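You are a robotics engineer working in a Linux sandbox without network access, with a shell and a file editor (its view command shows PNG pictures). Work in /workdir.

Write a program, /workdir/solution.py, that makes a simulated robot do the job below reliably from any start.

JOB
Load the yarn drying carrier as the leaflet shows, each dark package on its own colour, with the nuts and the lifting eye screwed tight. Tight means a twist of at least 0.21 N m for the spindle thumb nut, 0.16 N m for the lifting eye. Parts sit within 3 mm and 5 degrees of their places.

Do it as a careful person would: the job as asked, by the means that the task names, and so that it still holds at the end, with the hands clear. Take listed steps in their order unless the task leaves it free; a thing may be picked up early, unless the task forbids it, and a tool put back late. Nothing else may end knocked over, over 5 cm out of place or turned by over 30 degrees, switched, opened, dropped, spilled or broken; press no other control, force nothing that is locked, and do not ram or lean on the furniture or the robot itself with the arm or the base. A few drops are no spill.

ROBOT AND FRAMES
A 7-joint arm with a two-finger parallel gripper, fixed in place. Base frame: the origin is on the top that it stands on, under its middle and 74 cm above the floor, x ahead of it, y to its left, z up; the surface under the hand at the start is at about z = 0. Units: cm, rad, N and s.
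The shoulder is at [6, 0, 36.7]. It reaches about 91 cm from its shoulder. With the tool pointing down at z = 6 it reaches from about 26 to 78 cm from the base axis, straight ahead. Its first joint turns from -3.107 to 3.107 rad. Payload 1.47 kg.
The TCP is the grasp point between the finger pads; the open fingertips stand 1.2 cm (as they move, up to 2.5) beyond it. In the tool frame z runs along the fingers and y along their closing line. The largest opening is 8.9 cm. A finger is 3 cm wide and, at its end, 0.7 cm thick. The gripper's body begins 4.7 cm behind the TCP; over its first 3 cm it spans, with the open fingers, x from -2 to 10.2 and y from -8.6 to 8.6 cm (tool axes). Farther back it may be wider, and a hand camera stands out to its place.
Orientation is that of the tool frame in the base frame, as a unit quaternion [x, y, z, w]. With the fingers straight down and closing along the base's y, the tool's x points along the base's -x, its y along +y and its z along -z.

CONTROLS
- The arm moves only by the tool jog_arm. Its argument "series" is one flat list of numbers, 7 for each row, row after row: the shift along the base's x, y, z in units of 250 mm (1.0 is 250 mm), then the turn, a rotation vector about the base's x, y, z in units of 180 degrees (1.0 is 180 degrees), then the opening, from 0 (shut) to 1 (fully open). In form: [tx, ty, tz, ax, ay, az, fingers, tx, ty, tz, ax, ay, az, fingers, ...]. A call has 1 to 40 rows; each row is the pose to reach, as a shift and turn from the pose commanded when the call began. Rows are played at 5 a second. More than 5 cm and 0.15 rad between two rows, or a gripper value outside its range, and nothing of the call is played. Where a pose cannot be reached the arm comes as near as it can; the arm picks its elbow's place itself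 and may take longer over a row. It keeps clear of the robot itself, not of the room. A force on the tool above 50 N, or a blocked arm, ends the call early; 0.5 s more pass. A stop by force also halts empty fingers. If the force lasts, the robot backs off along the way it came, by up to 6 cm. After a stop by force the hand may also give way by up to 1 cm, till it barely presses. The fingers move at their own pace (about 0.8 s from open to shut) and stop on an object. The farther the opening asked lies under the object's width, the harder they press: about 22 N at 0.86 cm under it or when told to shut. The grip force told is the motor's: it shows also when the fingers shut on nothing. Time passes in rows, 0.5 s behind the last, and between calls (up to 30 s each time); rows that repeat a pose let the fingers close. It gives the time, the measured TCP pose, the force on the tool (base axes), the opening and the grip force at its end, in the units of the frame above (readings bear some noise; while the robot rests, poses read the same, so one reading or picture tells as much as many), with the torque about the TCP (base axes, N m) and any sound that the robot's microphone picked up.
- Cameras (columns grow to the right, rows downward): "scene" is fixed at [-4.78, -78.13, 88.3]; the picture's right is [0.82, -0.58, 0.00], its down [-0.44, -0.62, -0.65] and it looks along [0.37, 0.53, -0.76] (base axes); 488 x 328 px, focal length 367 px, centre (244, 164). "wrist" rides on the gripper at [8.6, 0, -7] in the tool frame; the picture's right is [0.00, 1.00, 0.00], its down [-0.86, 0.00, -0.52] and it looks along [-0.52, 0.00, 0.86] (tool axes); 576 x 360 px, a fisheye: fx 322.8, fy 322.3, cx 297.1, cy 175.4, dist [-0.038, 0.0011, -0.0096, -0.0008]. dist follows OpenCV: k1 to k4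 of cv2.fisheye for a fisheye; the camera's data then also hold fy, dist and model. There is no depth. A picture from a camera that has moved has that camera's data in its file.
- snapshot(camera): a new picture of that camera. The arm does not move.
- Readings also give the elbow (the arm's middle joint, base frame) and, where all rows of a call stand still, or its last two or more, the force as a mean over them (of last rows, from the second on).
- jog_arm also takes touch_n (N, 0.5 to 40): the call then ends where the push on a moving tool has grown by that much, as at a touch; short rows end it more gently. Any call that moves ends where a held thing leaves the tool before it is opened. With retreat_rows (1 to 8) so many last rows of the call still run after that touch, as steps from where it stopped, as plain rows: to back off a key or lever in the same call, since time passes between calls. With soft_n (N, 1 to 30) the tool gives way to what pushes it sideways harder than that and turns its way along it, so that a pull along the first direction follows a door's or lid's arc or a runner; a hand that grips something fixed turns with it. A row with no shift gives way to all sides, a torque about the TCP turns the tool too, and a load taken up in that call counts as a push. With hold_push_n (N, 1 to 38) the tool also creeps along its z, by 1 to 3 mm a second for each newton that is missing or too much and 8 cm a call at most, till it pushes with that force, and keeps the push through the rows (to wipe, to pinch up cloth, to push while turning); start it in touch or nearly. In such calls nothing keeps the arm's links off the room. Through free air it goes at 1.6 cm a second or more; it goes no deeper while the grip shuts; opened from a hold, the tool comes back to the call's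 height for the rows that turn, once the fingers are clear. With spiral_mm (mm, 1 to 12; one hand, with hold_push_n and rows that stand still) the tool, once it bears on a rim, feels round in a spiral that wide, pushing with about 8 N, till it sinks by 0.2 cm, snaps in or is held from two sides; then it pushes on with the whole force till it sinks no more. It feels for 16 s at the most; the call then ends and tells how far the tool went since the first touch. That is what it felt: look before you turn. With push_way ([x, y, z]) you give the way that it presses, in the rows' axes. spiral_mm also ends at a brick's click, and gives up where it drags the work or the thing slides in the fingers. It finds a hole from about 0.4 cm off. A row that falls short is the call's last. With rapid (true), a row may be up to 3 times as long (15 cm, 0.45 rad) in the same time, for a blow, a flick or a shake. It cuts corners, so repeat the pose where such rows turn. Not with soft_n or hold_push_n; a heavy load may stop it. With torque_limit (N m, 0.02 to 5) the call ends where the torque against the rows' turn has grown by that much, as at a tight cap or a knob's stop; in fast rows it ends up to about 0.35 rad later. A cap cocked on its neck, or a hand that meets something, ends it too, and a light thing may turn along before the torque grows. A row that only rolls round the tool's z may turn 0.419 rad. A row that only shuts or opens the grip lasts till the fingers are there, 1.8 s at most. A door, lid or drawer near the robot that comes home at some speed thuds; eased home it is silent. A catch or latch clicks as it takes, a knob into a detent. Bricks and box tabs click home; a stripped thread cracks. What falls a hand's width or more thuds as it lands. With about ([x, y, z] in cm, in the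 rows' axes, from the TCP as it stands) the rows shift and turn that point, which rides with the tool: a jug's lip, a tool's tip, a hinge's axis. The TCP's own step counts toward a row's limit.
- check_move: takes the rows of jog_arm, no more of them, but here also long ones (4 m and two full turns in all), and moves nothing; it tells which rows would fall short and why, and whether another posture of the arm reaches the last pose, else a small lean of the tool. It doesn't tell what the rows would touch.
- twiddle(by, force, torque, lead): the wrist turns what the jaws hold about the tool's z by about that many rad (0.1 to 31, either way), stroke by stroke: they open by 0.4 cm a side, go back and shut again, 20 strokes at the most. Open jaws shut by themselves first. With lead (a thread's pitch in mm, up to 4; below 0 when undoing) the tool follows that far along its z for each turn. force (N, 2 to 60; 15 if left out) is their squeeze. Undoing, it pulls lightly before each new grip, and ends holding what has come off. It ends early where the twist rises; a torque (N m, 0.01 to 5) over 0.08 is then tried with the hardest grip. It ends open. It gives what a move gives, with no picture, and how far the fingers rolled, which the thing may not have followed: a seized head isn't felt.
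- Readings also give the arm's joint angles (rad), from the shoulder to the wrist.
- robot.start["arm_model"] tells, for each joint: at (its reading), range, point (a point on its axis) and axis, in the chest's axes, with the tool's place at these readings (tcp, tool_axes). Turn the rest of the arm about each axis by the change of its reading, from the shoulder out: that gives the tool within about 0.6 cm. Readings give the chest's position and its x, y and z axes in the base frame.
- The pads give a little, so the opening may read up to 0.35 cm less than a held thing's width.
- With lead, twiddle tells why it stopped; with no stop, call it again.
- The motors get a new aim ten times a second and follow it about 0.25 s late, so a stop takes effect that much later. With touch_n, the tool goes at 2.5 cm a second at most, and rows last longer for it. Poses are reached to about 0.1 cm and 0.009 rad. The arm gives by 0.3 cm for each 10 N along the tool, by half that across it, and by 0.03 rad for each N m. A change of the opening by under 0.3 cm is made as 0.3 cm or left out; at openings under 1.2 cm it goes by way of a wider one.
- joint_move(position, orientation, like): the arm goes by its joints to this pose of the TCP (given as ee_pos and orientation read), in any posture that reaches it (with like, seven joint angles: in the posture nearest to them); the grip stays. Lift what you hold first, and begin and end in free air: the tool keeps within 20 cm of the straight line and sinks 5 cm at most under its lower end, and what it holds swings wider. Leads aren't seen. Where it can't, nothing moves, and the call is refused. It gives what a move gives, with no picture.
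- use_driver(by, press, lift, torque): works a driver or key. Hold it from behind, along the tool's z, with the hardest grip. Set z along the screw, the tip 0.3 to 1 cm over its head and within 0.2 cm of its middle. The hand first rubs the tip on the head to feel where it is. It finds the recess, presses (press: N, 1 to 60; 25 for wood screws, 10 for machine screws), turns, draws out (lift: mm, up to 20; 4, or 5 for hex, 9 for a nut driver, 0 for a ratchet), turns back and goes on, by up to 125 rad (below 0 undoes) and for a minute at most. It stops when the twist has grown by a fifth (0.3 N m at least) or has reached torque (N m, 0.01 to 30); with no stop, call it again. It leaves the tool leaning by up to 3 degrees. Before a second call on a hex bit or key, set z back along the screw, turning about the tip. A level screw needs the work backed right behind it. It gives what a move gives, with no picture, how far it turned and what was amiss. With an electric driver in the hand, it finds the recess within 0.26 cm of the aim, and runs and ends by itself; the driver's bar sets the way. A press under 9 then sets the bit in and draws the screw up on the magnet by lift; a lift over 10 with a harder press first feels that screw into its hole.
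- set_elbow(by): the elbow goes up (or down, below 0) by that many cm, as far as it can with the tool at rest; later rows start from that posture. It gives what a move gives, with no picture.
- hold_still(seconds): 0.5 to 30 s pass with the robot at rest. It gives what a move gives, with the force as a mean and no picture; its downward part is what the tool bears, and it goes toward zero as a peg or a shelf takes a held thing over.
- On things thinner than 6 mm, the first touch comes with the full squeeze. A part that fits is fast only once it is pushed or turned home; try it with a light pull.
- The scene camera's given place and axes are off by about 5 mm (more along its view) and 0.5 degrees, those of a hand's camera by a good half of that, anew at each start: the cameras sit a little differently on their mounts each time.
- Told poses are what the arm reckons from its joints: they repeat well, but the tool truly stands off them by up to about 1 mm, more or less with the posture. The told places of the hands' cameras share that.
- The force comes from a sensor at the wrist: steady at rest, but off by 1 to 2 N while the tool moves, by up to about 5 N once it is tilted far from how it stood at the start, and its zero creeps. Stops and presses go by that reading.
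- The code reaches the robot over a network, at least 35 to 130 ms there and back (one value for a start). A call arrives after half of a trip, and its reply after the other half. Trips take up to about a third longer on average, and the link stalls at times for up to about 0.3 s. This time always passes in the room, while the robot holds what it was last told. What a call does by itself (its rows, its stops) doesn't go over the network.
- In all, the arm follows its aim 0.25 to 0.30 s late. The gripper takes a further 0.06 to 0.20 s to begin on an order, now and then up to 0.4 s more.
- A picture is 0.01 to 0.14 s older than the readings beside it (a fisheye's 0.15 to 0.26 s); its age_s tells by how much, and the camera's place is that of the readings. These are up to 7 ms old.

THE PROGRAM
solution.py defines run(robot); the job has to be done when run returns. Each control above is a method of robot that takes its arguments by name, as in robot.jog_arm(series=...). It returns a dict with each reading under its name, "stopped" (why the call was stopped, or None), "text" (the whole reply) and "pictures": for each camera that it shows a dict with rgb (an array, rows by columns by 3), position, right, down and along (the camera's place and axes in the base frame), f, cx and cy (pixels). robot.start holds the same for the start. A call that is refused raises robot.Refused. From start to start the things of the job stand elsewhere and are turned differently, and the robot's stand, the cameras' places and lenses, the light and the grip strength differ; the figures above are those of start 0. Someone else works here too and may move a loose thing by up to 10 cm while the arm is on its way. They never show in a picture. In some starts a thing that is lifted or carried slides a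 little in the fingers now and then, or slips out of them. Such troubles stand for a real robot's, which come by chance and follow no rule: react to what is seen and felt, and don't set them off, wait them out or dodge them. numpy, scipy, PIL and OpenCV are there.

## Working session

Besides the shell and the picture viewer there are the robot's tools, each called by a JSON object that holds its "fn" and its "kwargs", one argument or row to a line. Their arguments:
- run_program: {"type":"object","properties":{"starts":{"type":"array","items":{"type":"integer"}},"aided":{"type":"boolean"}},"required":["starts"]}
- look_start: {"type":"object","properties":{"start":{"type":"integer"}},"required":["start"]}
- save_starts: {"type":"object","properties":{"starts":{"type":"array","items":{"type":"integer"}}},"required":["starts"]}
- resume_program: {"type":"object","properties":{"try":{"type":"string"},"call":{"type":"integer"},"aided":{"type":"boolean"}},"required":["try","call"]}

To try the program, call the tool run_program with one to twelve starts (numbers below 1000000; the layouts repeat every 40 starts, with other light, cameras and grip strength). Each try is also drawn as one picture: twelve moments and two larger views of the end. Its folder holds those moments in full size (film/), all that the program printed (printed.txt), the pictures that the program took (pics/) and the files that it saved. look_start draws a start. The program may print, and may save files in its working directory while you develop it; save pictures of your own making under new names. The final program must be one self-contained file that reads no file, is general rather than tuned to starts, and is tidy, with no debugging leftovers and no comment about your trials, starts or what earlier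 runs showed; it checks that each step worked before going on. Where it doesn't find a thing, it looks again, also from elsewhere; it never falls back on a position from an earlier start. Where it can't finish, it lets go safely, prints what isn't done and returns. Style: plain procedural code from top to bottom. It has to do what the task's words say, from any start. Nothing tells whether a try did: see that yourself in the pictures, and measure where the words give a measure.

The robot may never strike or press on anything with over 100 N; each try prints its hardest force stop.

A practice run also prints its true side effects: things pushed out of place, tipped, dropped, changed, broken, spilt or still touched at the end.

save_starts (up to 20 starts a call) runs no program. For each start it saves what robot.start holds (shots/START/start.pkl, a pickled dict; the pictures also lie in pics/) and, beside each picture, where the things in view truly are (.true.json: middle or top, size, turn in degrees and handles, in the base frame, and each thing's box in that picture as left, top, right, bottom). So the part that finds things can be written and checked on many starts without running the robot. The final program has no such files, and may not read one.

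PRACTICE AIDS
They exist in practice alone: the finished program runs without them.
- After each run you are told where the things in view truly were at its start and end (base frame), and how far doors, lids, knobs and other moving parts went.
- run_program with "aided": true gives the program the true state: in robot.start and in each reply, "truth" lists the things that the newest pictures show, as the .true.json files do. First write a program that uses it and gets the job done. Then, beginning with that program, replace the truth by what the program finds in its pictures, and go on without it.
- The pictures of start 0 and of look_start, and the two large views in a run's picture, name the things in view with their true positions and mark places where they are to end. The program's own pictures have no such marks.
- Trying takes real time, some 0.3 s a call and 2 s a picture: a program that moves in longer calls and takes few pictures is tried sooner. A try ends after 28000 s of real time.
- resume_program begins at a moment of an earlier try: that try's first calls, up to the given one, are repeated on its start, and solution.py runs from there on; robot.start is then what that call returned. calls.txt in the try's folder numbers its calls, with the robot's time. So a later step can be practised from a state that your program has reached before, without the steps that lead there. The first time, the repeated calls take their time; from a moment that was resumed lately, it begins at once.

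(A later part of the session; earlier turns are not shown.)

View /workdir/runs/038_start119/film.png

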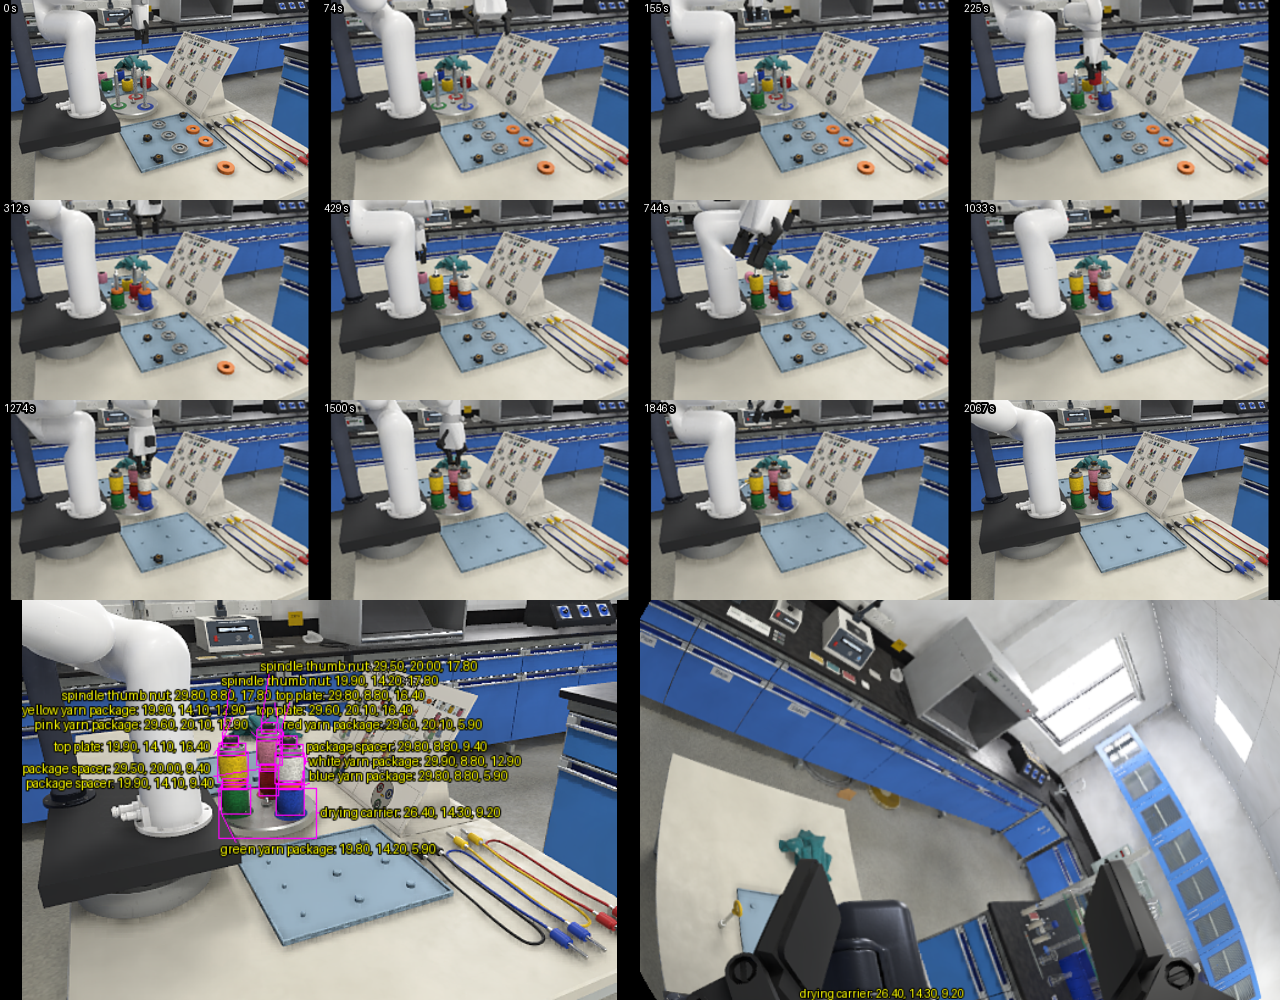

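View /workdir/runs/038_start89/film.png

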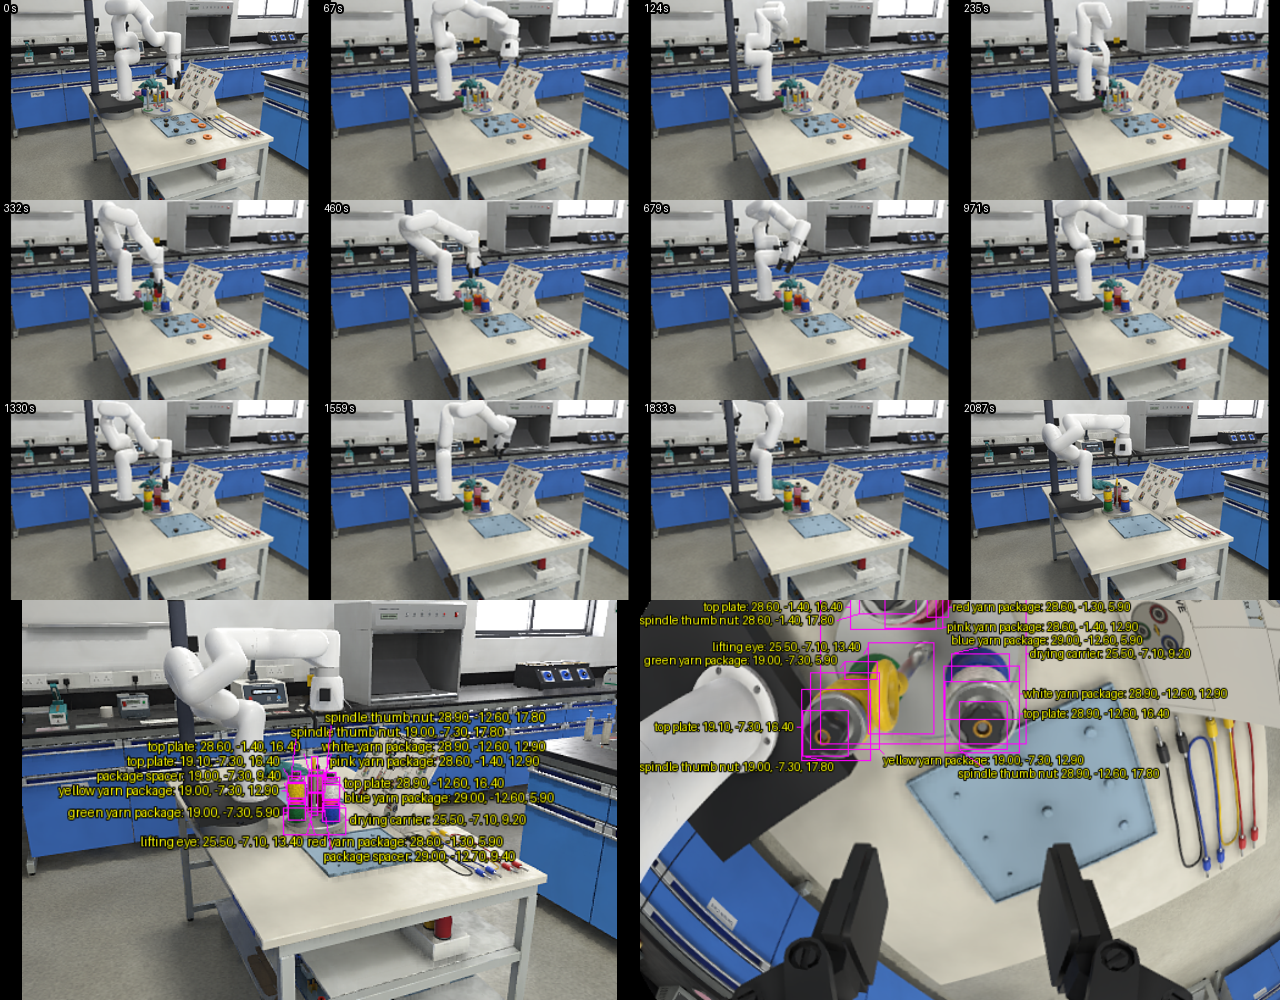

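```bash
cd /workdir; awk '/do_step 3 eye/{f=1} f' runs/038_start119/trace.txt | cut -c1-190 | grep -vE "snapshot" | head -230
```

```text
 > do_step 3 eye eye t=1548
  > inspect_eye {eye [23.04 40.4   1.1 ]} t=1548
   snap 103 [47.06 29.51 34.55]
   snap 104 [37.93 45.54 34.51]
   snap 105 [ 7.44 39.97 34.56]
   snap 106 [19.5 29.9 34.5]
   < eye_in  = {eye [22.98 40.13  1.19]}
  < inspect_eye  = True
  > take {eye [22.98 40.13  1.19]} t=1566
   way 129 rank 0 cost 8.1 z[-0.32  0.03 -0.95] x[ 0.94 -0.08 -0.33] q[0.55 0.7  0.37 2.07 0.06 0.6  0.9 ]
   snap 107 [30.11 39.46 23.42]
   < recheck { } {eye [22.98 40.13  1.19]} = True
   #961 jog_arm touch_=5 p [30.06 39.44  3.4 ] w 2.39 F [-0.5, 0.4, 0.8] T [-0.07, -0.03, 0.05] q7 0.9   
   < reach_down 1.10 0.25 = True
   < shut_on {eye [22.98 40.13  1.19]} = True
   #963 jog_arm touch_=15 p [30.07 39.44  6.47] w 1.2 F [-0.1, 0.5, -2.1] T [-0.07, 0.05, 0.04] q7 0.9   
  < take  = True
  > put_down  t=1585
   #965 jog_arm  p [27.3  39.59 42.64] w 0.0 F [0.3, 0.7, 0.7] T [-0.1, -0.03, 0.08] q7 0.6 STOP row 5: the held thing left the tool; the commande {'heard': 'thud'} 
   way 115 rank 0 cost 2.1 z[-0.94 -0.03 -0.35] x[-0.35 -0.01  0.94] q[ 0.33  1.02  0.66  1.99  0.37  1.14 -2.5 ]
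   snap 108 [10.64 38.58 43.99]
   < rod_has_turned { } = False
   #971 jog_arm touch_=3 p [10.54 38.53  6.2 ] w 0.0 F [-0.3, 1.2, 0.4] T [-0.1, -0.13, 0.22] q7 -2.5   
  < put_down  = False
  > free_hand  t=1604
  < free_hand  = True
  > survey  t=1607
   snap 109 [ 21.95 -39.33  34.57]
   snap 110 [ 44.29 -18.23  34.55]
   snap 111 [46.58 12.45 34.56]
   snap 112 [27.39 36.58 34.58]
   snap 113 [29.48 35.4  34.6 ]
   snap 114 [47.23 10.17 34.5 ]
   snap 115 [ 43.26 -20.4   34.58]
   snap 116 [ 19.61 -40.22  34.54]
   < find_carrier  = True
   < eye_in  = {eye [22.86 26.86 -0.58]}
   snap 117 [30.79 12.91 34.53]
   snap 118 [17.67 25.45 34.58]
   < eye_in  = {eye [20.   39.63  0.98]}
  < survey  = True
    found [26.4  14.25 -0.  ] missing [] spots [array([10., 29.]), array([ 8., 38.]), array([ 1., 32.]), array([34., -8.]), array([ 4., 46.]), array([ 24., -33.])] [('eye', array([20. , 39.6
  > inspect_eye {eye [20.   39.63  0.98]} t=1662
   snap 119 [44.47 35.24 34.58]
   snap 120 [31.58 47.48 34.51]
   snap 121 [ 4.37 36.78 34.58]
   snap 122 [20.05 31.32 34.53]
   < eye_in  = {eye [19.96 39.4   1.35]}
  < inspect_eye  = True
  > take {eye [19.96 39.4   1.35]} t=1685
   way 125 rank 0 cost 3.1 z[-0.14 -0.03 -0.99] x[ 0.97  0.21 -0.15] q[0.96 0.59 0.07 2.11 0.12 0.55 0.7 ]
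   snap 123 [28.89 41.27 25.37]
   < recheck { } {eye [19.96 39.4   1.35]} = True
   #1025 jog_arm touch_=5 p [28.94 41.35  5.35] w 2.44 F [0.0, 0.2, 0.2] T [-0.03, -0.01, 0.02] q7 0.7   
   < reach_down 1.10 0.25 = True
   < shut_on {eye [19.96 39.4   1.35]} = True
   #1027 jog_arm touch_=15 p [28.91 41.3   8.37] w 1.15 F [0.0, 0.1, -2.1] T [-0.01, 0.02, 0.01] q7 0.7   
   #1028 jog_arm  p [28.88 41.31 18.97] w 0.0 F [-0.2, 0.1, -0.2] T [-0.03, -0.04, 0.03] q7 0.7 STOP row 4: the held thing left the tool; the commande  
  < take  = False
  > free_hand  t=1701
  < free_hand  = True
  > survey  t=1705
   snap 124 [ 22.1  -39.31  34.6 ]
   snap 125 [ 44.36 -18.19  34.55]
   snap 126 [46.49 12.48 34.59]
   snap 127 [27.41 36.69 34.53]
   snap 128 [29.5  35.32 34.58]
   snap 129 [47.28 10.16 34.58]
   snap 130 [ 43.28 -20.32  34.56]
   snap 131 [ 19.7  -40.09  34.61]
   < find_carrier  = True
   < eye_in  = {eye [20.25 28.22 -0.63]}
   snap 132 [30.8  13.1  34.53]
   snap 133 [17.59 25.5  34.53]
   < eye_in  = {eye [20.03 40.02  1.12]}
  < survey  = True
    found [26.39 14.23 -0.  ] missing [] spots [array([10., 29.]), array([ 8., 38.]), array([34., 35.]), array([ 1., 32.]), array([34., -8.]), array([ 4., 46.])] [('eye', array([20. , 40. , 
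  > inspect_eye {eye [20.03 40.02  1.12]} t=1758
   snap 134 [44.56 34.52 34.53]
   snap 135 [32.27 47.55 34.56]
   snap 136 [ 4.34 37.53 34.57]
   snap 137 [19.4  31.1  34.55]
   < eye_in  = {eye [20.01 40.03  1.29]}
  < inspect_eye  = True
  > take {eye [20.01 40.03  1.29]} t=1781
   way 125 rank 0 cost 3.1 z[-0.14 -0.02 -0.99] x[ 0.98  0.14 -0.14] q[ 0.74  0.61  0.26  2.1  -0.09  0.55  0.9 ]
   snap 138 [30.13 41.54 25.63]
   < recheck { } {eye [20.01 40.03  1.29]} = True
   #1081 jog_arm touch_=5 p [30.3  41.52  5.64] w 2.35 F [0.1, 0.3, 0.1] T [-0.05, 0.0, 0.02] q7 0.8   
   < reach_down 1.10 0.25 = True
   < shut_on {eye [20.01 40.03  1.29]} = True
   #1083 jog_arm touch_=15 p [30.26 41.49  8.64] w 1.2 F [0.0, 0.2, -2.1] T [-0.04, -0.02, 0.02] q7 0.8   
  < take  = True
  > put_down  t=1799
   #1085 jog_arm  p [25.1  38.94 41.45] w 0.0 F [0.0, 0.3, 0.3] T [-0.04, -0.05, 0.03] q7 0.1 STOP row 8: the held thing left the tool; the commande {'heard': 'thud'} 
   way 120 rank 0 cost 3.3 z[-0.87 -0.36 -0.34] x[-0.32 -0.13  0.94] q[ 1.01  0.77 -0.01  1.93  0.57  1.6  -2.9 ]
   snap 139 [10.93 32.27 44.01]
   < rod_has_turned { } = False
   #1091 jog_arm touch_=3 p [10.9  32.37 10.07] w 0.0 F [-0.2, 0.8, 0.3] T [-0.02, -0.14, 0.16] q7 -2.9   
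  < put_down  = False
  > free_hand  t=1818
  < free_hand  = True
  > survey  t=1821
   snap 140 [ 22.08 -39.3   34.6 ]
   snap 141 [ 44.35 -18.26  34.56]
   snap 142 [46.6  12.47 34.57]
   snap 143 [27.42 36.57 34.57]
   snap 144 [29.42 35.38 34.54]
   snap 145 [47.14 10.29 34.63]
   snap 146 [ 43.21 -20.31  34.63]
   snap 147 [ 19.6  -40.12  34.57]
   < find_carrier  = True
   < eye_in  = {eye [12.22 33.98  1.25]}
   snap 148 [30.76 41.46 34.54]
   snap 149 [13.75 47.62 34.51]
   < eye_in  = {eye [12.54 33.74  1.54]}
  < survey  = True
    found [26.39 14.25 -0.  ] missing [] spots [array([26., 38.]), array([ 8., 42.]), array([ 6., 34.]), array([-0., 41.]), array([35., -9.]), array([ 9., 52.])] [('eye', array([12.5, 33.7, 
  > inspect_eye {eye [12.54 33.74  1.54]} t=1883
   snap 150 [31.93 43.1  34.52]
   snap 151 [15.62 43.57 34.58]
   snap 152 [ 0.61 34.75 34.56]
   snap 153 [17.65 33.48 34.54]
   < eye_in  = {eye [12.56 33.71  1.57]}
  < inspect_eye  = True
  > take {eye [12.56 33.71  1.57]} t=1924
   way 122 rank 0 cost 5.5 z[-0.21 -0.28 -0.94] x[ 0.57  0.74 -0.35] q[ 1.06  0.7   0.17  1.97 -0.01  0.82  0.3 ]
   snap 154 [19.27 42.37 23.62]
   < recheck { } {eye [12.56 33.71  1.57]} = True
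   #1151 jog_arm touch_=5 p [19.25 42.5   3.51] w 2.44 F [0.2, 0.2, 0.4] T [0.0, -0.01, 0.01] q7 0.3   
   < reach_down 1.10 0.25 = True
   < shut_on {eye [12.56 33.71  1.57]} = True
   #1153 jog_arm touch_=15 p [19.21 42.46  6.47] w 1.15 F [0.1, 0.0, -2.2] T [0.0, -0.03, 0.0] q7 0.3   
  < take  = True
  > put_down  t=1944
   way 125 rank 0 cost 5.1 z[-0.44 -0.83 -0.34] x[-0.16 -0.3   0.94] q[ 0.77  1.22  0.8   1.46 -0.23  1.88 -2.5 ]
   snap 155 [ 6.87 36.26 44.03]
   < rod_has_turned { } = False
   way 122 rank 0 cost 2.1 z[-0.94 -0.04 -0.34] x[-0.34 -0.01  0.94] q[ 0.91  0.83  0.11  1.82  0.83  1.48 -2.7 ]
   snap 156 [11.02 43.09 43.95]
   < rod_has_turned { } = False
   #1168 jog_arm touch_=3 p [10.93 43.04 10.81] w 1.15 F [-0.6, 1.0, 0.5] T [-0.08, -0.13, 0.2] q7 -2.7 STOP row 15: the force on the tool changed by as much   
   #1169 jog_arm touch_=3 p [10.94 43.04 10.8 ] w 1.2 F [-0.8, 0.9, 0.8] T [-0.07, -0.12, 0.18] q7 -2.7 STOP row 3: the force on the tool changed by as much a  
  < put_down  = True
  > inspect_eye {eye [ 8.92 42.98  0.  ]} t=1982
   snap 157 [25.71 37.2  34.52]
   snap 158 [17.81 47.96 34.56]
   REFUSED joint_move [ 1.71 -0.75 -0.26  1.76 -0.42  1.09 -1.94] [ 0.87 -1.38  0.52  1.2  -0.16  1.27 -0.01] it found no way there; nothing moved
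   REFUSED joint_move [-0.01 -0.95 -0.33  1.4   1.2   1.65 -1.73] [ 0.87 -1.38  0.52  1.2  -0.16  1.27 -0.01] it found no way there; nothing moved
   REFUSED joint_move [ 0.45 -1.17  0.11  1.31  0.5   1.45 -0.86] [ 0.87 -1.38  0.52  1.2  -0.16  1.27 -0.01] it found no way there; nothing moved
   < eye_in  = {eye [ 9.25 42.83 -0.02]}
  < inspect_eye  = True
  > take {eye [ 9.25 42.83 -0.02]} t=2001
   way 133 None
  < take  = False
  > free_hand  t=2001
  < free_hand  = True
  > survey  t=2035
  < survey  = False
    found [26.39 14.25 -0.  ] missing [] spots [array([24., 44.]), array([10., 32.]), array([ 9., 50.]), array([26., 40.]), array([ 6., 34.]), array([26., 38.])] [('eye', array([ 9.2, 42.8, 
 < do_step  = False
 > free_hand  t=2035
 < free_hand  = True
```

```bash
cd /workdir; cat dev/k6*.py | sed -n '/^def do_step/,$p'; sed -n '/^def take/,/^def ways_down/p' dev/k5*.py
```

```text
def do_step(robot, index, kind, name):
    """Load one part. After a setback the table is looked over anew, and the spindle too, in case the part has got onto it."""
    let_off, perched, unseen = False, 0, 0
    for attempt in range(8):
        parts = [part for part in PARTS if part["name"] == name]
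        if parts and not perched and fetch(robot, parts[attempt % len(parts)]):
            if (screw_on if kind in SCREWS else slip_on)(robot, index):
                return True
            let_off = let_off or not still_holding()
        if not free_hand(robot) or perched > 1 or unseen > 2 or not survey(robot):
            break
        if let_off or name in missing():
            STACKS[index].append(kind)
            perched = perched + 1 if seen_from_above(robot, index, name, TRAVEL * (kind in SCREWS)) else 0
            if perched and (kind not in SCREWS or tighten(robot, index)):
                return True
            STACKS[index].pop()
        if name in missing() or attempt > 2:
            list_tumbled(kind, name)
        unseen = 0 if any(part["name"] == name for part in PARTS) else unseen + 1
    return False


def let_go(robot):
    """End with an empty hand: a part that can't be taken to a free spot is lowered until it rests on something."""
    if not free_hand(robot):
        lower_to(robot, 1.0, 3, 1.5)
        set_fingers(robot, HELD["width"] + CLEAR)
        HELD.clear()
        rise(robot)


def run(robot):
    note(robot.start)
    NOW["opening"], left = 8.9, list(STEPS)
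    try:
        rise(robot)
        found = survey(robot) or survey(robot)
        while found and left and do_step(robot, *left[0]):
            left.pop(0)
    except robot.Refused as refusal:
        print("A move was refused:", refusal)
    if left:
        print("Not loaded:", ", ".join(name if name == kind else name + " " + kind for _, kind, name in left))
        let_go(robot)
    else:
        print("The carrier is loaded, and the nuts and the eye are tight.")
def take(robot, part):
    """Take a part and lift it; tells whether it is in the fingers. A grip that fails is shunned the next time."""
    is_eye, upright, width, shunned = part["kind"] == "eye", standing(part), grip_width(part), 0.0
    grips, opening = top_grips if upright else rod_grips if is_eye else waist_grips, width + CLEAR + 1.2 * (is_eye and upright)
    load = [[0, 0, z, 1.5] for z in range(4, 20, 3)] if is_eye and upright else [[0, 0, 2.6, width / 2]]
    for _ in range(3):
        places, turns, costs = grips(part)
        plans = (approaches(NOW["q"], places, turns, costs + shunned, opening, obstacles(but_part=part, felt=felt), load,
                            rise=20 if is_eye and not upright else 8, inmost=22, height=travel_height(part)) for felt in (0, 1.3, 2.6))
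        way = go_to_gate(robot, next(filter(None, plans), []), obstacles())
        if way is None or not (jog(robot, [(way["over"], way["turn"])], opening) and recheck(snap(robot), part)):
            return False
        place, turn, _ = (some[way["index"]] for some in grips(part))
        if reach_down(robot, place, turn, width, 0.25 if part["kind"] in ("plate", "eye") else 0.6) and shut_on(robot, part):
            if jog(robot, [(NOW["place"] + 3.0 * UP, turn)], stride=0.5, touch_n=15) or not still_holding():
                return still_holding() and jog(robot, [(way[key], way["turn"]) for key in ("over", "gate")]) and still_holding()
            lower_to(robot, place[2], 3)
            HELD.clear()
        set_fingers(robot, opening)
        jog(robot, [(way[key], way["turn"]) for key in ("over", "gate")])
        shunned += 4 * (turns[:, :, 1] @ turn[:, 1]) ** 8 * (length(places - place) < (9 if upright and not is_eye else 1.6))
    return False


def holding_upright(spot):
    """The tool pose nearest to the present one that holds the part upright with its foot at a spot."""
    turn = level(held_pose()[1][:, 2]).T @ NOW["turn"]
    return spot - turn @ HELD["place"], turn


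def from_tool(pic):
    """The picture with its camera given in the tool frame. The fingers hide nothing that lies between them."""
    axes = {key: pic[key] @ NOW["turn"] for key in ("right", "down", "along")}
    return dict(pic, **axes, position=(pic["position"] - NOW["place"]) @ NOW["turn"], hiders=np.zeros((0, 4)))


def rod_has_turned(pic):
    """See whether the eye has turned in a grip on its rod, and note it if so. That shows only with the ring on the camera's side."""
    axis = HELD["turn"][:, 2]
    if axis[0] < 0.5:
        return False
    height = (finger_reach(1.1) * UP - HELD["place"]) @ axis
    edges = shifted(np.concatenate([RING_EDGES, ROD_EDGES, flanks(0.56, -13.5, -3.5, 14)]), (RING_Z - height) * UP)
    fits = {step: max((fit([pic], edges, HELD["place"] + (height + slid) * axis, ry(0.04 * step) @ HELD["turn"],
                           [0.15, 0.15, 0.15, 0.002, 0.002, 0.1], (6, 4, 3, 2)) for slid in (0, -0.5, 0.5)), key=lambda f: f[2])
            for step in range(-10, 11)}
    place, turn, quality = max(fits.values(), key=lambda f: f[2])
    if quality < max(0.48, *(fits[step][2] for step in (-1, 0, 1))) + 0.07:
        return False
    HELD.update(place=place - height * turn[:, 2], turn=turn)
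    return True


def ways_down(spots, tilt, opening):
```

```bash
cd /workdir; cut -c1-200 runs/038_start89/trace.txt | grep -vE "snapshot" | head -60; echo ...; awk '/do_step 1 package white/{f=1} /do_step 2 package pink/{f=0} f' runs/038_start89/trace.txt | cut -c1-180 | head -90
```

```text
 > survey  t=1
  snap 0 [ 21.98 -39.32  34.57]
  snap 1 [ 44.38 -18.18  34.53]
  snap 2 [46.58 12.54 34.52]
  snap 3 [27.36 36.72 34.58]
  snap 4 [29.45 35.41 34.55]
  snap 5 [47.21 10.28 34.52]
  snap 6 [ 43.22 -20.29  34.57]
  snap 7 [ 19.68 -40.15  34.6 ]
  < find_carrier  = True
  < eye_in  = {eye [48.89 40.53  2.52]}
  snap 8 [ 19.89 -39.83  34.57]
  snap 9 [ 35.27 -30.32  34.55]
  snap 10 [33.71 11.39 34.58]
  snap 11 [22.01 25.35 34.52]
  < find_carrier  = True
  < eye_in  = {eye [47.3  41.97  1.59]}
  snap 12 [ 19.21 -57.62  34.58]
  snap 13 [ 57.34 -29.44  34.51]
  snap 14 [62.23 18.   34.55]
  snap 15 [30.85 53.73 34.56]
  snap 16 [24.88 56.11 34.55]
  snap 17 [60.11 23.96 34.58]
  snap 18 [ 60.27 -23.5   34.57]
  snap 19 [ 25.32 -55.84  34.57]
  < find_carrier  = True
  < eye_in  = {eye [47.58 41.74  1.99]}
  snap 20 [  8.81 -27.82  34.58]
  snap 21 [34.02 -0.86 34.54]
  snap 22 [10.52 27.62 34.56]
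  snap 23 [ 8.8  27.81 34.57]
  snap 24 [33.99  0.83 34.57]
  snap 25 [ 10.47 -27.67  34.54]
  < find_carrier  = True
  < eye_in  = {eye [47.3  41.96  1.57]}
 < survey  = True
   found [25.51 -7.19 -0.  ] missing ['white'] spots [array([  8., -28.]), array([  8., -37.]), array([  9., -46.]), array([28., 18.]), array([  0., -32.]), array([  0., -42.])] [('yellow', array([33.
 > do_step 0 package green t=190
  > take {green [20.54 12.96  0.5 ]} t=190
   way 58 rank 0 cost 2.8 z[-0.17 -0.1  -0.98] x[ 0.85  0.49 -0.2 ] q[0.52 0.09 0.18 3.01 0.09 0.25 0.1 ]
   snap 26 [22.57 14.62 13.93]
     fit recheck ([20.55 12.98  3.4 ], z[0. 0. 1.], 0.90)
     fit recheck ([20.59 13.    3.46], z[0.01 0.   1.  ], 0.93)
     fit recheck ([20.9  13.13  3.73], z[0.16 0.06 0.98], 0.46)
     fit recheck ([20.29 12.86  3.05], z[-0.24 -0.06  0.97], 0.47)
     fit recheck ([20.48 12.94  3.32], z[-0.03 -0.02  1.  ], 0.84)
     fit recheck ([20.59 13.    3.46], z[0.01 0.01 1.  ], 0.93)
   < recheck { } {green [20.54 12.96  0.5 ]} = True
   #92 jog_arm touch_=5 p [20.8  13.06  5.86] w 6.99 F [0.0, -0.2, 0.2] T [0.03, 0.0, 0.0] q7 0.1   
   < reach_down 5.70 0.60 = True
   < shut_on {green [20.55 12.98  0.5 ]} = True
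   #94 jog_arm touch_=15 p [20.88 13.1   8.94] w 5.67 F [-0.2, -0.2, -0.6] T [0.01, -0.02, 0.0] q7 0.0   
  < take  = True
  > slip_on 0 t=239
   > hover 0 8.62 0.00 t=239
    way 55 rank 0 cost 3.6 z[-0.14  0.14 -0.98] x[ 0.7  -0.69 -0.19] q[ 0.22 -1.12 -1.22  3.1  -1.04  1.25  0.9 ]
    snap 27 [16.77 -5.11 25.62]
    < measure_held { } = True
      held [0.72 0.   5.34] [-0.19 -0.   -0.98] -> [0.83 0.14 5.29] [-0.19  0.   -0.98]
    < aim { } 0 = [18.96 -7.47 -0.  ]
...
 > do_step 1 package white t=510
  > free_hand  t=510
  < free_hand  = True
  > survey  t=512
   snap 47 [ 21.97 -39.34  34.55]
   snap 48 [ 44.38 -18.18  34.57]
   snap 49 [46.55 12.59 34.57]
   snap 50 [27.45 36.64 34.58]
   snap 51 [29.54 35.38 34.6 ]
   snap 52 [47.18 10.15 34.57]
   snap 53 [ 43.22 -20.3   34.62]
   snap 54 [ 19.71 -40.09  34.62]
   < find_carrier  = True
   < eye_in  = {eye [49.17 40.18  3.13]}
   snap 55 [ 15.48 -36.86  34.59]
   snap 56 [ 31.43 -28.31  34.57]
   snap 57 [33.74 18.76 34.6 ]
   snap 58 [19.9  30.43 34.53]
   < eye_in  = {eye [49.27 39.73  5.02]}
   snap 59 [ 19.18 -57.69  34.55]
   snap 60 [ 57.42 -29.27  34.51]
   snap 61 [62.33 18.09 34.6 ]
   snap 62 [30.75 53.78 34.56]
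   snap 63 [24.87 56.12 34.51]
   snap 64 [60.06 24.08 34.55]
   snap 65 [ 60.28 -23.52  34.57]
   snap 66 [ 25.3  -55.82  34.58]
   < eye_in  = {eye [49.23 39.8   4.94]}
   snap 67 [  8.85 -27.74  34.57]
   snap 68 [34.03 -0.83 34.61]
   snap 69 [10.54 27.57 34.62]
   snap 70 [ 8.86 27.81 34.52]
   snap 71 [33.98  0.91 34.61]
   snap 72 [ 10.56 -27.58  34.54]
   < eye_in  = {eye [47.33 41.97  1.56]}
  < survey  = True
    found [25.52 -7.2  -0.  ] missing ['white'] spots [array([  9., -28.]), array([  9., -38.]), array([  9., -46.]), array([  1., -33.]), array([  1., -42.]), array([ 9., 28.])] [
  > seen_from_above 1 white 0.00 t=709
   snap 73 [ 28.23 -16.95  34.6 ]
   < aim { } 1 = [ 28.9 -12.7   0. ]
     fit shows_on ([ 28.69 -12.54   9.97], z[-0. -0.  1.], 0.28)
   < shows_on { } 1 white 0.00 = False
   snap 74 [ 32.19 -10.03  34.57]
   < aim { } 1 = [ 28.84 -12.69   0.  ]
     fit shows_on ([ 28.78 -12.67  10.1 ], z[-0.  0.  1.], 0.22)
   < shows_on { } 1 white 0.00 = False
  < seen_from_above  = False
  tumbled white [(array([36.84, 25.09,  3.97]), array([-0.99,  0.01,  0.17]), np.float64(0.68))]
  > take {white [39.7  25.05  3.47]} t=744
   way 85 rank 0 cost 5.6 z[ 0.48 -0.01 -0.88] x[-0.88  0.01 -0.48] q[-1.32 -0.79  2.17  2.68 -0.53 -0.35 -1.5 ]
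   snap 75 [36.22 25.11 13.21]
   < recheck { } {white [39.7  25.05  3.47]} = True
   #363 jog_arm touch_=5 p [36.2  25.29  5.82] w 6.99 F [-0.7, 0.2, 1.5] T [-0.07, -0.04, -0.02] q7 -0.8 STOP row 8: the force on the tool changed by as much a  
   #364 jog_arm touch_=5 p [36.19 25.25  5.8 ] w 6.99 F [-0.9, 0.2, 1.5] T [-0.06, -0.03, -0.03] q7 -0.8 STOP row 2: the force on the tool changed by as much a  
   #367 jog_arm touch_=5 p [36.18 25.27  6.  ] w 6.24 F [-0.6, -0.2, 2.8] T [-0.13, -0.06, -0.03] q7 -0.8 STOP row 3: the force on the tool changed by as much a  
   < reach_down 5.70 0.60 = False
   way 73 rank 0 cost 7.9 z[ 0.2  -0.   -0.98] x[-0.98  0.01 -0.2 ] q[ 1.09  0.44 -0.34  2.58 -0.04  0.   -2.3 ]
   snap 76 [37.62 25.12 13.37]
   < recheck { } {white [39.65 25.15  3.31]} = True
   #378 jog_arm touch_=5 p [37.61 25.26  5.26] w 6.99 F [-0.4, 0.2, 0.5] T [-0.03, -0.05, -0.01] q7 -2.3   
   < reach_down 5.70 0.60 = True
   < shut_on {white [39.63 25.14  3.08]} = True
   #380 jog_arm touch_=15 p [37.59 25.25  8.22] w 5.61 F [-0.5, 0.1, 0.1] T [-0.02, -0.08, 0.0] q7 -2.3   
  < take  = True
  > put_down  t=816
   way 128 rank 0 cost 1.1 z[-0.    0.81 -0.58] x[-0.    0.58  0.81] q[ 0.76 -1.24 -2.2   1.87 -0.7   1.61 -2.5 ]
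   snap 77 [  9.05 -29.71  34.01]
   #389 jog_arm touch_=3 p [  9.01 -29.76   3.15] w 5.61 F [-0.6, 0.3, 1.8] T [-0.12, -0.15, -0.04] q7 -2.5 STOP row 16: the force on the tool changed by as much   
   #390 jog_arm touch_=3 p [  9.01 -29.76   3.15] w 5.61 F [-0.4, 0.3, 1.6] T [-0.1, -0.15, -0.02] q7 -2.5 STOP row 3: the force on the tool changed by as much a  
  < put_down  = True
  > take {white [  9.   -28.57   0.  ]} t=840
   way 64 rank 0 cost 0.8 z[-0. -0. -1.] x[ 0.71  0.71 -0.  ] q[-1.56  0.23  0.04  2.86 -0.21  0.05 -2.1 ]
   snap 78 [  9.09 -28.5   13.37]
     fit recheck ([  9.09 -28.82   2.91], z[0. 0. 1.], 0.75)
     fit recheck ([  9.14 -28.75   3.1 ], z[0.01 0.01 1.  ], 0.81)
     fit recheck ([  9.12 -28.65   3.09], z[0.22 0.13 0.97], 0.27)
     fit recheck ([  8.77 -28.86   2.51], z[-0.2   0.02  0.98], 0.34)
     fit recheck ([  9.15 -28.75   3.1 ], z[0.01 0.01 1.  ], 0.81)
     fit recheck ([  8.95 -28.74   2.55], z[-0.06  0.11  0.99], 0.30)
   < recheck { } {white [  9.   -28.57   0.  ]} = True
   #403 jog_arm touch_=5 p [  9.1  -28.82   5.43] w 6.87 F [-0.4, 0.2, 0.5] T [-0.02, -0.07, 0.0] q7 -2.1   
   < reach_down 5.70 0.60 = True
   < shut_on {white [  9.09 -28.82   0.01]} = True
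   #405 jog_arm touch_=15 p [  9.06 -28.79   8.48] w 5.67 F [-0.6, 0.4, 0.0] T [-0.05, -0.1, -0.02] q7 -2.2   
  < take  = True
  > slip_on 1 t=860
   > hover 1 10.15 0.00 t=860
    way 100 rank 0 cost 1.0 z[-0.  0. -1.] x[-0.  1.  0.] q[-1.43 -0.64  1.12  2.91  0.89  0.77 -2.7 ]
    snap 79 [ 28.84 -16.23  25.74]
    < measure_held { } = True
```

```bash
cd /workdir; ls runs/038_start89/film runs/038_start89/pics | head -40; grep -l -i "tee" -r shots/*/pics/*.true.json 2>/dev/null | head; grep -rih -o '"[^"]*tee[^"]*"' shots/9 shots/49 start0 2>/dev/null | sort | uniq -c | head
```

```text
runs/038_start89/film:
00_0s.png
01_67s.png
02_124s.png
03_235s.png
04_332s.png
05_460s.png
06_679s.png
07_971s.png
08_1330s.png
09_1559s.png
10_1833s.png
11_2087s.png

runs/038_start89/pics:
000_scene.json
000_scene.png
000_wrist.json
000_wrist.png
004_wrist.json
004_wrist.png
008_wrist.json
008_wrist.png
011_wrist.json
011_wrist.png
015_wrist.json
015_wrist.png
019_wrist.json
019_wrist.png
022_wrist.json
022_wrist.png
026_wrist.json
026_wrist.png
029_wrist.json
029_wrist.png
033_wrist.json
033_wrist.png
037_wrist.json
037_wrist.png
041_wrist.json
```

```bash
cd /workdir; awk '/do_step 3 eye/{f=1} f' runs/038_start89/trace.txt | cut -c1-190 | grep -v "fit " | head -120
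```

```text
 > do_step 3 eye eye t=1551
  > inspect_eye {eye [47.33 41.97  1.56]} t=1551
   snap 102 [37.77 18.21 34.58]
   snap 103 [54.03 18.56 34.55]
   snap 104 [40.38 48.2  34.53]
   snap 105 [23.54 47.12 34.6 ]
   < eye_in  = {eye [47.37 42.    1.02]}
  < inspect_eye  = True
  > take {eye [47.37 42.    1.02]} t=1568
   way 72 rank 0 cost 7.6 z[ 0.38  0.42 -0.82] x[-0.55 -0.61 -0.57] q[ 0.29  0.85  0.55  2.45  0.36 -0.73  2.5 ]
   snap 106 [40.52 34.47 23.72]
   < recheck { } {eye [47.37 42.    1.02]} = True
   #931 jog_arm touch_=5 p [40.67 34.5   4.  ] w 2.4 F [0.1, 0.6, 0.2] T [-0.06, -0.03, 0.02] q7 2.5 STOP row 8: the force on the tool changed by as much a  
   #932 jog_arm touch_=5 p [40.66 34.49  4.  ] w 2.4 F [-0.1, 0.6, 0.2] T [-0.05, -0.05, 0.02] q7 2.5 STOP row 1: the force on the tool changed by as much a  
   #935 jog_arm touch_=5 p [40.64 34.46  4.01] w 1.59 F [0.2, 0.5, 0.1] T [-0.07, -0.07, 0.01] q7 2.5 STOP row 3: the force on the tool changed by as much a  
   #936 jog_arm touch_=5 p [40.64 34.46  4.01] w 1.59 F [0.4, 0.6, 0.3] T [-0.09, -0.05, 0.01] q7 2.5 STOP row 2: the force on the tool changed by as much a  
   < reach_down 1.10 0.25 = False
   way 59 rank 0 cost 8.0 z[-0.03 -0.04 -1.  ] x[-0.67 -0.74  0.05] q[ 1.49  0.89 -0.72  1.95  0.9   0.72  2.5 ]
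   snap 107 [41.75 35.75 23.21]
   < recheck { } {eye [47.37 42.    1.02]} = True
   #946 jog_arm touch_=5 p [41.73 35.79  3.55] w 2.4 F [0.3, 1.1, 0.2] T [-0.1, 0.11, 0.01] q7 2.5 STOP row 8: the force on the tool changed by as much a  
   #947 jog_arm touch_=5 p [41.75 35.75  3.55] w 2.4 F [0.3, 0.7, 0.2] T [-0.1, 0.09, 0.01] q7 2.5 STOP row 1: the force on the tool changed by as much a  
   #950 jog_arm touch_=5 p [41.77 35.77  3.53] w 1.59 F [0.3, 0.5, 0.6] T [-0.13, 0.1, 0.01] q7 2.5 STOP row 4: the force on the tool changed by as much a  
   #951 jog_arm touch_=5 p [41.77 35.76  3.53] w 1.59 F [0.5, 0.3, 0.1] T [-0.07, 0.13, 0.01] q7 2.5 STOP row 2: the force on the tool changed by as much a  
   < reach_down 1.10 0.25 = False
   way 58 rank 0 cost 10.8 z[ 0.29  0.32 -0.9 ] x[-0.6  -0.67 -0.44] q[ 0.62  0.65  0.18  2.51  0.14 -0.46  2.9 ]
   snap 108 [39.29 32.92 23.9 ]
   < recheck { } {eye [47.37 42.    1.02]} = True
   #962 jog_arm touch_=5 p [39.24 33.02  4.  ] w 2.4 F [0.5, 0.7, 0.2] T [-0.12, 0.01, 0.01] q7 2.7 STOP row 8: the force on the tool changed by as much a  
   #963 jog_arm touch_=5 p [39.24 33.02  4.  ] w 2.4 F [0.4, -0.1, 1.9] T [-0.07, 0.07, 0.05] q7 2.7   
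   < reach_down 1.10 0.25 = True
   < shut_on {eye [47.37 42.    1.02]} = True
   #965 jog_arm touch_=15 p [39.19 32.99  6.88] w 1.17 F [0.5, 0.6, -3.2] T [-0.08, 0.0, 0.01] q7 2.7   
  < take  = True
  > put_down  t=1633
   way 140 rank 0 cost 0.4 z[-0.05 -0.88 -0.48] x[-0.03 -0.48  0.88] q[ 1.73  0.77 -0.57  1.96  0.01  1.53  2.7 ]
   snap 109 [23.12 24.89 43.94]
   < rod_has_turned { } = False
   #976 jog_arm touch_=3 p [23.16 24.93 12.71] w 1.17 F [0.3, 0.5, -0.2] T [-0.06, 0.1, -0.08] q7 2.7 STOP row 11: the force on the tool changed by as much   
   #977 jog_arm touch_=3 p [23.16 24.94 12.71] w 1.17 F [0.6, 0.2, 0.1] T [-0.08, 0.15, -0.12] q7 2.7 STOP row 3: the force on the tool changed by as much a  
  < put_down  = True
  > inspect_eye {eye [22.97 22.51  0.  ]} t=1665
   snap 110 [35.28 13.36 34.49]
   snap 111 [29.29 24.02 34.54]
   snap 112 [ 6.71 30.79 34.53]
   snap 113 [21.1  23.5  34.55]
   < eye_in  = {eye [23.05 21.96  1.4 ]}
  < inspect_eye  = True
  > free_hand  t=1685
  < free_hand  = True
  > survey  t=1689
   snap 114 [ 22.05 -39.26  34.53]
   snap 115 [ 44.36 -18.17  34.57]
   snap 116 [46.51 12.55 34.62]
   snap 117 [27.32 36.68 34.61]
   snap 118 [29.4  35.3  34.55]
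   snap 119 [47.19 10.09 34.55]
   snap 120 [ 43.25 -20.33  34.59]
   snap 121 [ 19.71 -40.13  34.59]
   < find_carrier  = True
   < eye_in  = {eye [23.03 22.03  1.2 ]}
   snap 122 [30.58 32.85 34.58]
   snap 123 [14.03 40.31 34.56]
   < eye_in  = {eye [23.05 22.02  1.18]}
  < survey  = True
    found [25.51 -7.17 -0.  ] missing [] spots [array([ 23., -30.]), array([ 32., -30.]), array([  6., -32.]), array([28., 18.]), array([  4., -40.]), array([51., 22.])] [('eye', array([23.1
  > inspect_eye {eye [23.05 22.02  1.18]} t=1747
   snap 124 [30.8  35.18 34.53]
   snap 125 [18.85 24.88 34.52]
   snap 126 [18.9  24.85 34.56]
   snap 127 [27.57 32.71 34.57]
   < eye_in  = {eye [23.   22.    1.06]}
  < inspect_eye  = True
  > take {eye [23.   22.    1.06]} t=1770
   way 111 rank 0 cost 3.1 z[-0.01 -0.3  -0.95] x[ 0.04  0.95 -0.3 ] q[ 1.24  0.48 -0.13  2.4  -0.12  0.54 -0.3 ]
   snap 128 [23.29 30.37 23.49]
   < recheck { } {eye [23.   22.    1.06]} = True
   #1049 jog_arm touch_=5 p [23.28 30.35  3.5 ] w 2.4 F [0.7, 0.3, -0.5] T [-0.06, 0.1, -0.02] q7 -0.3   
   < reach_down 1.10 0.25 = True
   < shut_on {eye [23.   22.    1.06]} = True
   #1051 jog_arm touch_=15 p [23.3  30.34  6.48] w 1.2 F [0.4, 0.3, -2.8] T [-0.13, 0.08, -0.02] q7 -0.3   
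  < take  = True
  > put_down  t=1790
   way 125 rank 0 cost 2.6 z[-0.54  0.77 -0.34] x[-0.2   0.28  0.94] q[ 2.61 -1.39 -2.09  2.66  0.74  0.05 -2.7 ]
   snap 129 [13.19 37.32 43.95]
   < rod_has_turned { } = False
   #1060 jog_arm touch_=3 p [13.17 37.36  8.27] w 1.2 F [0.9, 0.2, -0.1] T [-0.01, -0.09, 0.13] q7 -2.7 STOP row 16: the force on the tool changed by as much   
   #1061 jog_arm touch_=3 p [13.16 37.36  8.27] w 1.2 F [1.1, 0.3, 0.1] T [0.02, -0.06, 0.14] q7 -2.7 STOP row 3: the force on the tool changed by as much a  
  < put_down  = True
  > inspect_eye {eye [11.97 39.06  0.  ]} t=1817
   snap 130 [28.14 32.52 34.55]
   snap 131 [20.56 43.41 34.6 ]
   snap 132 [-6.62 37.64 34.52]
   snap 133 [ 2.3  31.24 34.5 ]
   < eye_in  = {eye [12.3  38.54 -0.16]}
  < inspect_eye  = True
  > take {eye [12.3  38.54 -0.16]} t=1839
   way 151 rank 0 cost 0.9 z[-0. -0. -1.] x[ 0.71  0.7  -0.  ] q[-0.26  0.23  1.65  2.5  -0.36  0.69  0.9 ]
   snap 134 [12.28 38.62 26.87]
   < recheck { } {eye [12.3  38.54 -0.16]} = True
   #1087 jog_arm touch_=5 p [12.27 38.63 18.89] w 3.63 F [0.3, 0.1, -0.5] T [-0.02, 0.03, 0.02] q7 0.9   
   < reach_down 1.10 0.25 = True
   < shut_on {eye [12.3  38.54 -0.16]} = True
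   #1089 jog_arm touch_=15 p [12.3  38.71 21.92] w 0.99 F [0.4, 0.1, -3.0] T [-0.02, 0.02, 0.01] q7 0.9   
  < take  = True
  > screw_on 3 t=1856
   > hover 3 3.00 t=1856
    REFUSED joint_move [-1.79  0.4   2.02  1.35 -0.07  1.94  1.97] [-1.52 -0.23  1.05  1.31  0.5   2.07  1.46] it found no way there; nothing moved
    way 123 rank 0 cost 2.3 z[-0.   -0.01 -1.  ] x[-0.49 -0.87  0.01] q[-1.35 -1.49  1.01  2.95  1.    1.59  0.9 ]
    snap 135 [25.58 -7.17 39.33]
    < measure_eye  = True
      held [-0.15  0.   19.04] [ 0.01 -0.   -1.  ] -> [-0.    0.05 19.13] [-0.  0. -1.]
    < aim { } 3 = [25.39 -7.17 -0.  ]
    snap 136 [25.47 -7.27 32.36]
    < measure_eye  = True
      held [-0.    0.05 19.13] [-0.  0. -1.] -> [-0.    0.08 19.14] [-0.  0. -1.]
    < aim { } 3 = [25.37 -7.15 -0.  ]
    snap 137 [25.43 -7.24 26.07]
    < measure_eye  = True
      held [-0.    0.08 19.14] [-0.  0. -1.] -> [-0.    0.11 19.1 ] [-0. -0. -1.]
```

```bash
cd /workdir; python3 - <<'E'
from PIL import Image
import glob
fs=sorted(glob.glob('runs/038_start89/film/*.png'))
ims=[Image.open(f) for f in fs]
print(ims[0].size)
W,H=ims[0].size
sel=[0,6,7,9,10,11]
out=Image.new('RGB',(1500,800))
for i,k in enumerate(sel):
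    c=ims[k].crop((int(W*0.3),int(H*0.25),int(W*0.72),int(H*0.68))).resize((500,400),Image.LANCZOS)
    out.paste(c,((i%3)*500,(i//3)*400))
out.save('dev/pics/m.png')
E
sed -n '/^def survey/,/^def /p' dev/k4*.py; sed -n '/^def fetch/,/^def /p' dev/k5*.py dev/k6*.py; sed -n '/^def top_grips/,/^def /p' dev/k5*.py
```

```text
(640, 400)
def survey(robot):
    """Look the table over from above and list what is on it; looks from more places as long as something is missing."""
    pics, found, carrier_seen = [], [], False
    for views in (ring_of_views(45, -1.4, 1.2, 8), None, ring_of_views(62, -1.5, 1.4, 8), ring_of_views(30, -1.8, 1.8, 6)):
        if views is None:
            heaps = [[middle(p) for p in PARTS if (p["kind"] in ("package", "eye")) == large] for large in (False, True)]
            views = [(np.mean(heap, 0), side) for heap in heaps if heap for side in (1, -1)]
        elif carrier_seen and not missing():
            break
        fresh = pictures_from(robot, views)
        if not fresh:
            continue
        if not pics and not any(STACKS):
            CAMERA["white"] = table_colour(fresh)
        pics += fresh
        carrier_seen = carrier_seen or (any(STACKS) and find_carrier(pics))
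        found += [one for pic in fresh for kind in SHAPES if kind != "eye"
                  for one in sightings(masked(pic, stack_balls()), kind, DISC_Z if kind == "seat" else 0.4)]
        if not any(STACKS):
            calibrate(grouped(found))
            carrier_seen = find_carrier(pics)
        list_parts(pics, grouped(found))
    if carrier_seen:
        SURVEY[:], bare = pics, bare_ground(pics)
        map_ground(bare)
        SPOTS[:] = free_spots(bare)
    return carrier_seen


def inspect_eye(robot, eye):
def fetch(robot, part):
    """Take a part so that it can be loaded; one that lies is first stood up on a free spot."""
    if part["kind"] == "eye" and not inspect_eye(robot, part):
        return False
    if standing(part):
        return take(robot, part)
    if not (take(robot, part) and put_down(robot)):
        return False
    part = PARTS[-1]
    return (part["kind"] != "eye" or inspect_eye(robot, part)) and standing(part) and take(robot, part)


def free_hand(robot):
def top_grips(part):
    """Grips from above on a part that stands."""
    kind = part["kind"]
    if kind == "eye":
        yaw, lean = (g.ravel() for g in np.meshgrid(heading(part["turn"][:, 0]) + np.array([0, np.pi]), LEANS[:5]))
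        turns = pointing_down(yaw, lean)
        return middle(part) - 1.2 * turns[:, :, 2], turns, 8 * abs(lean)
    yaw, lean = (g.ravel() for g in np.meshgrid(YAWS, LEANS))
    turns, height = part["turn"] @ pointing_down(yaw, lean), {"package": 4.3, "nut": 1.15}.get(kind, 0.6)
    bite = np.clip((height - 0.1 - 1.5 * abs(np.sin(lean))) / np.cos(lean), -0.2, 1.0)
    places = part["place"] + height * part["turn"][:, 2] - (finger_reach(grip_width(part)) - bite)[:, None] * turns[:, :, 2]
    costs = 6 * abs(lean) + 8 * abs(turns[:, 2, 1])
    if kind != "package" and part["pics"]:
        costs += 12 * clutter(part["pics"][0], np.tile(middle(part), (len(yaw), 1)), turns, grip_width(part))
    return places, turns, costs


def grip_width(part):Traceback (most recent call last):
  File "<stdin>", line 12, in <module>
    fp = builtins.open(filename, "w+b")
FileNotFoundError: [Errno 2] No such file or directory: 'dev/pics/m.png'
```

View /workdir/dev/pics/m.png

```text
The path /workdir/dev/pics/m.png does not exist. Please provide a valid path.
```

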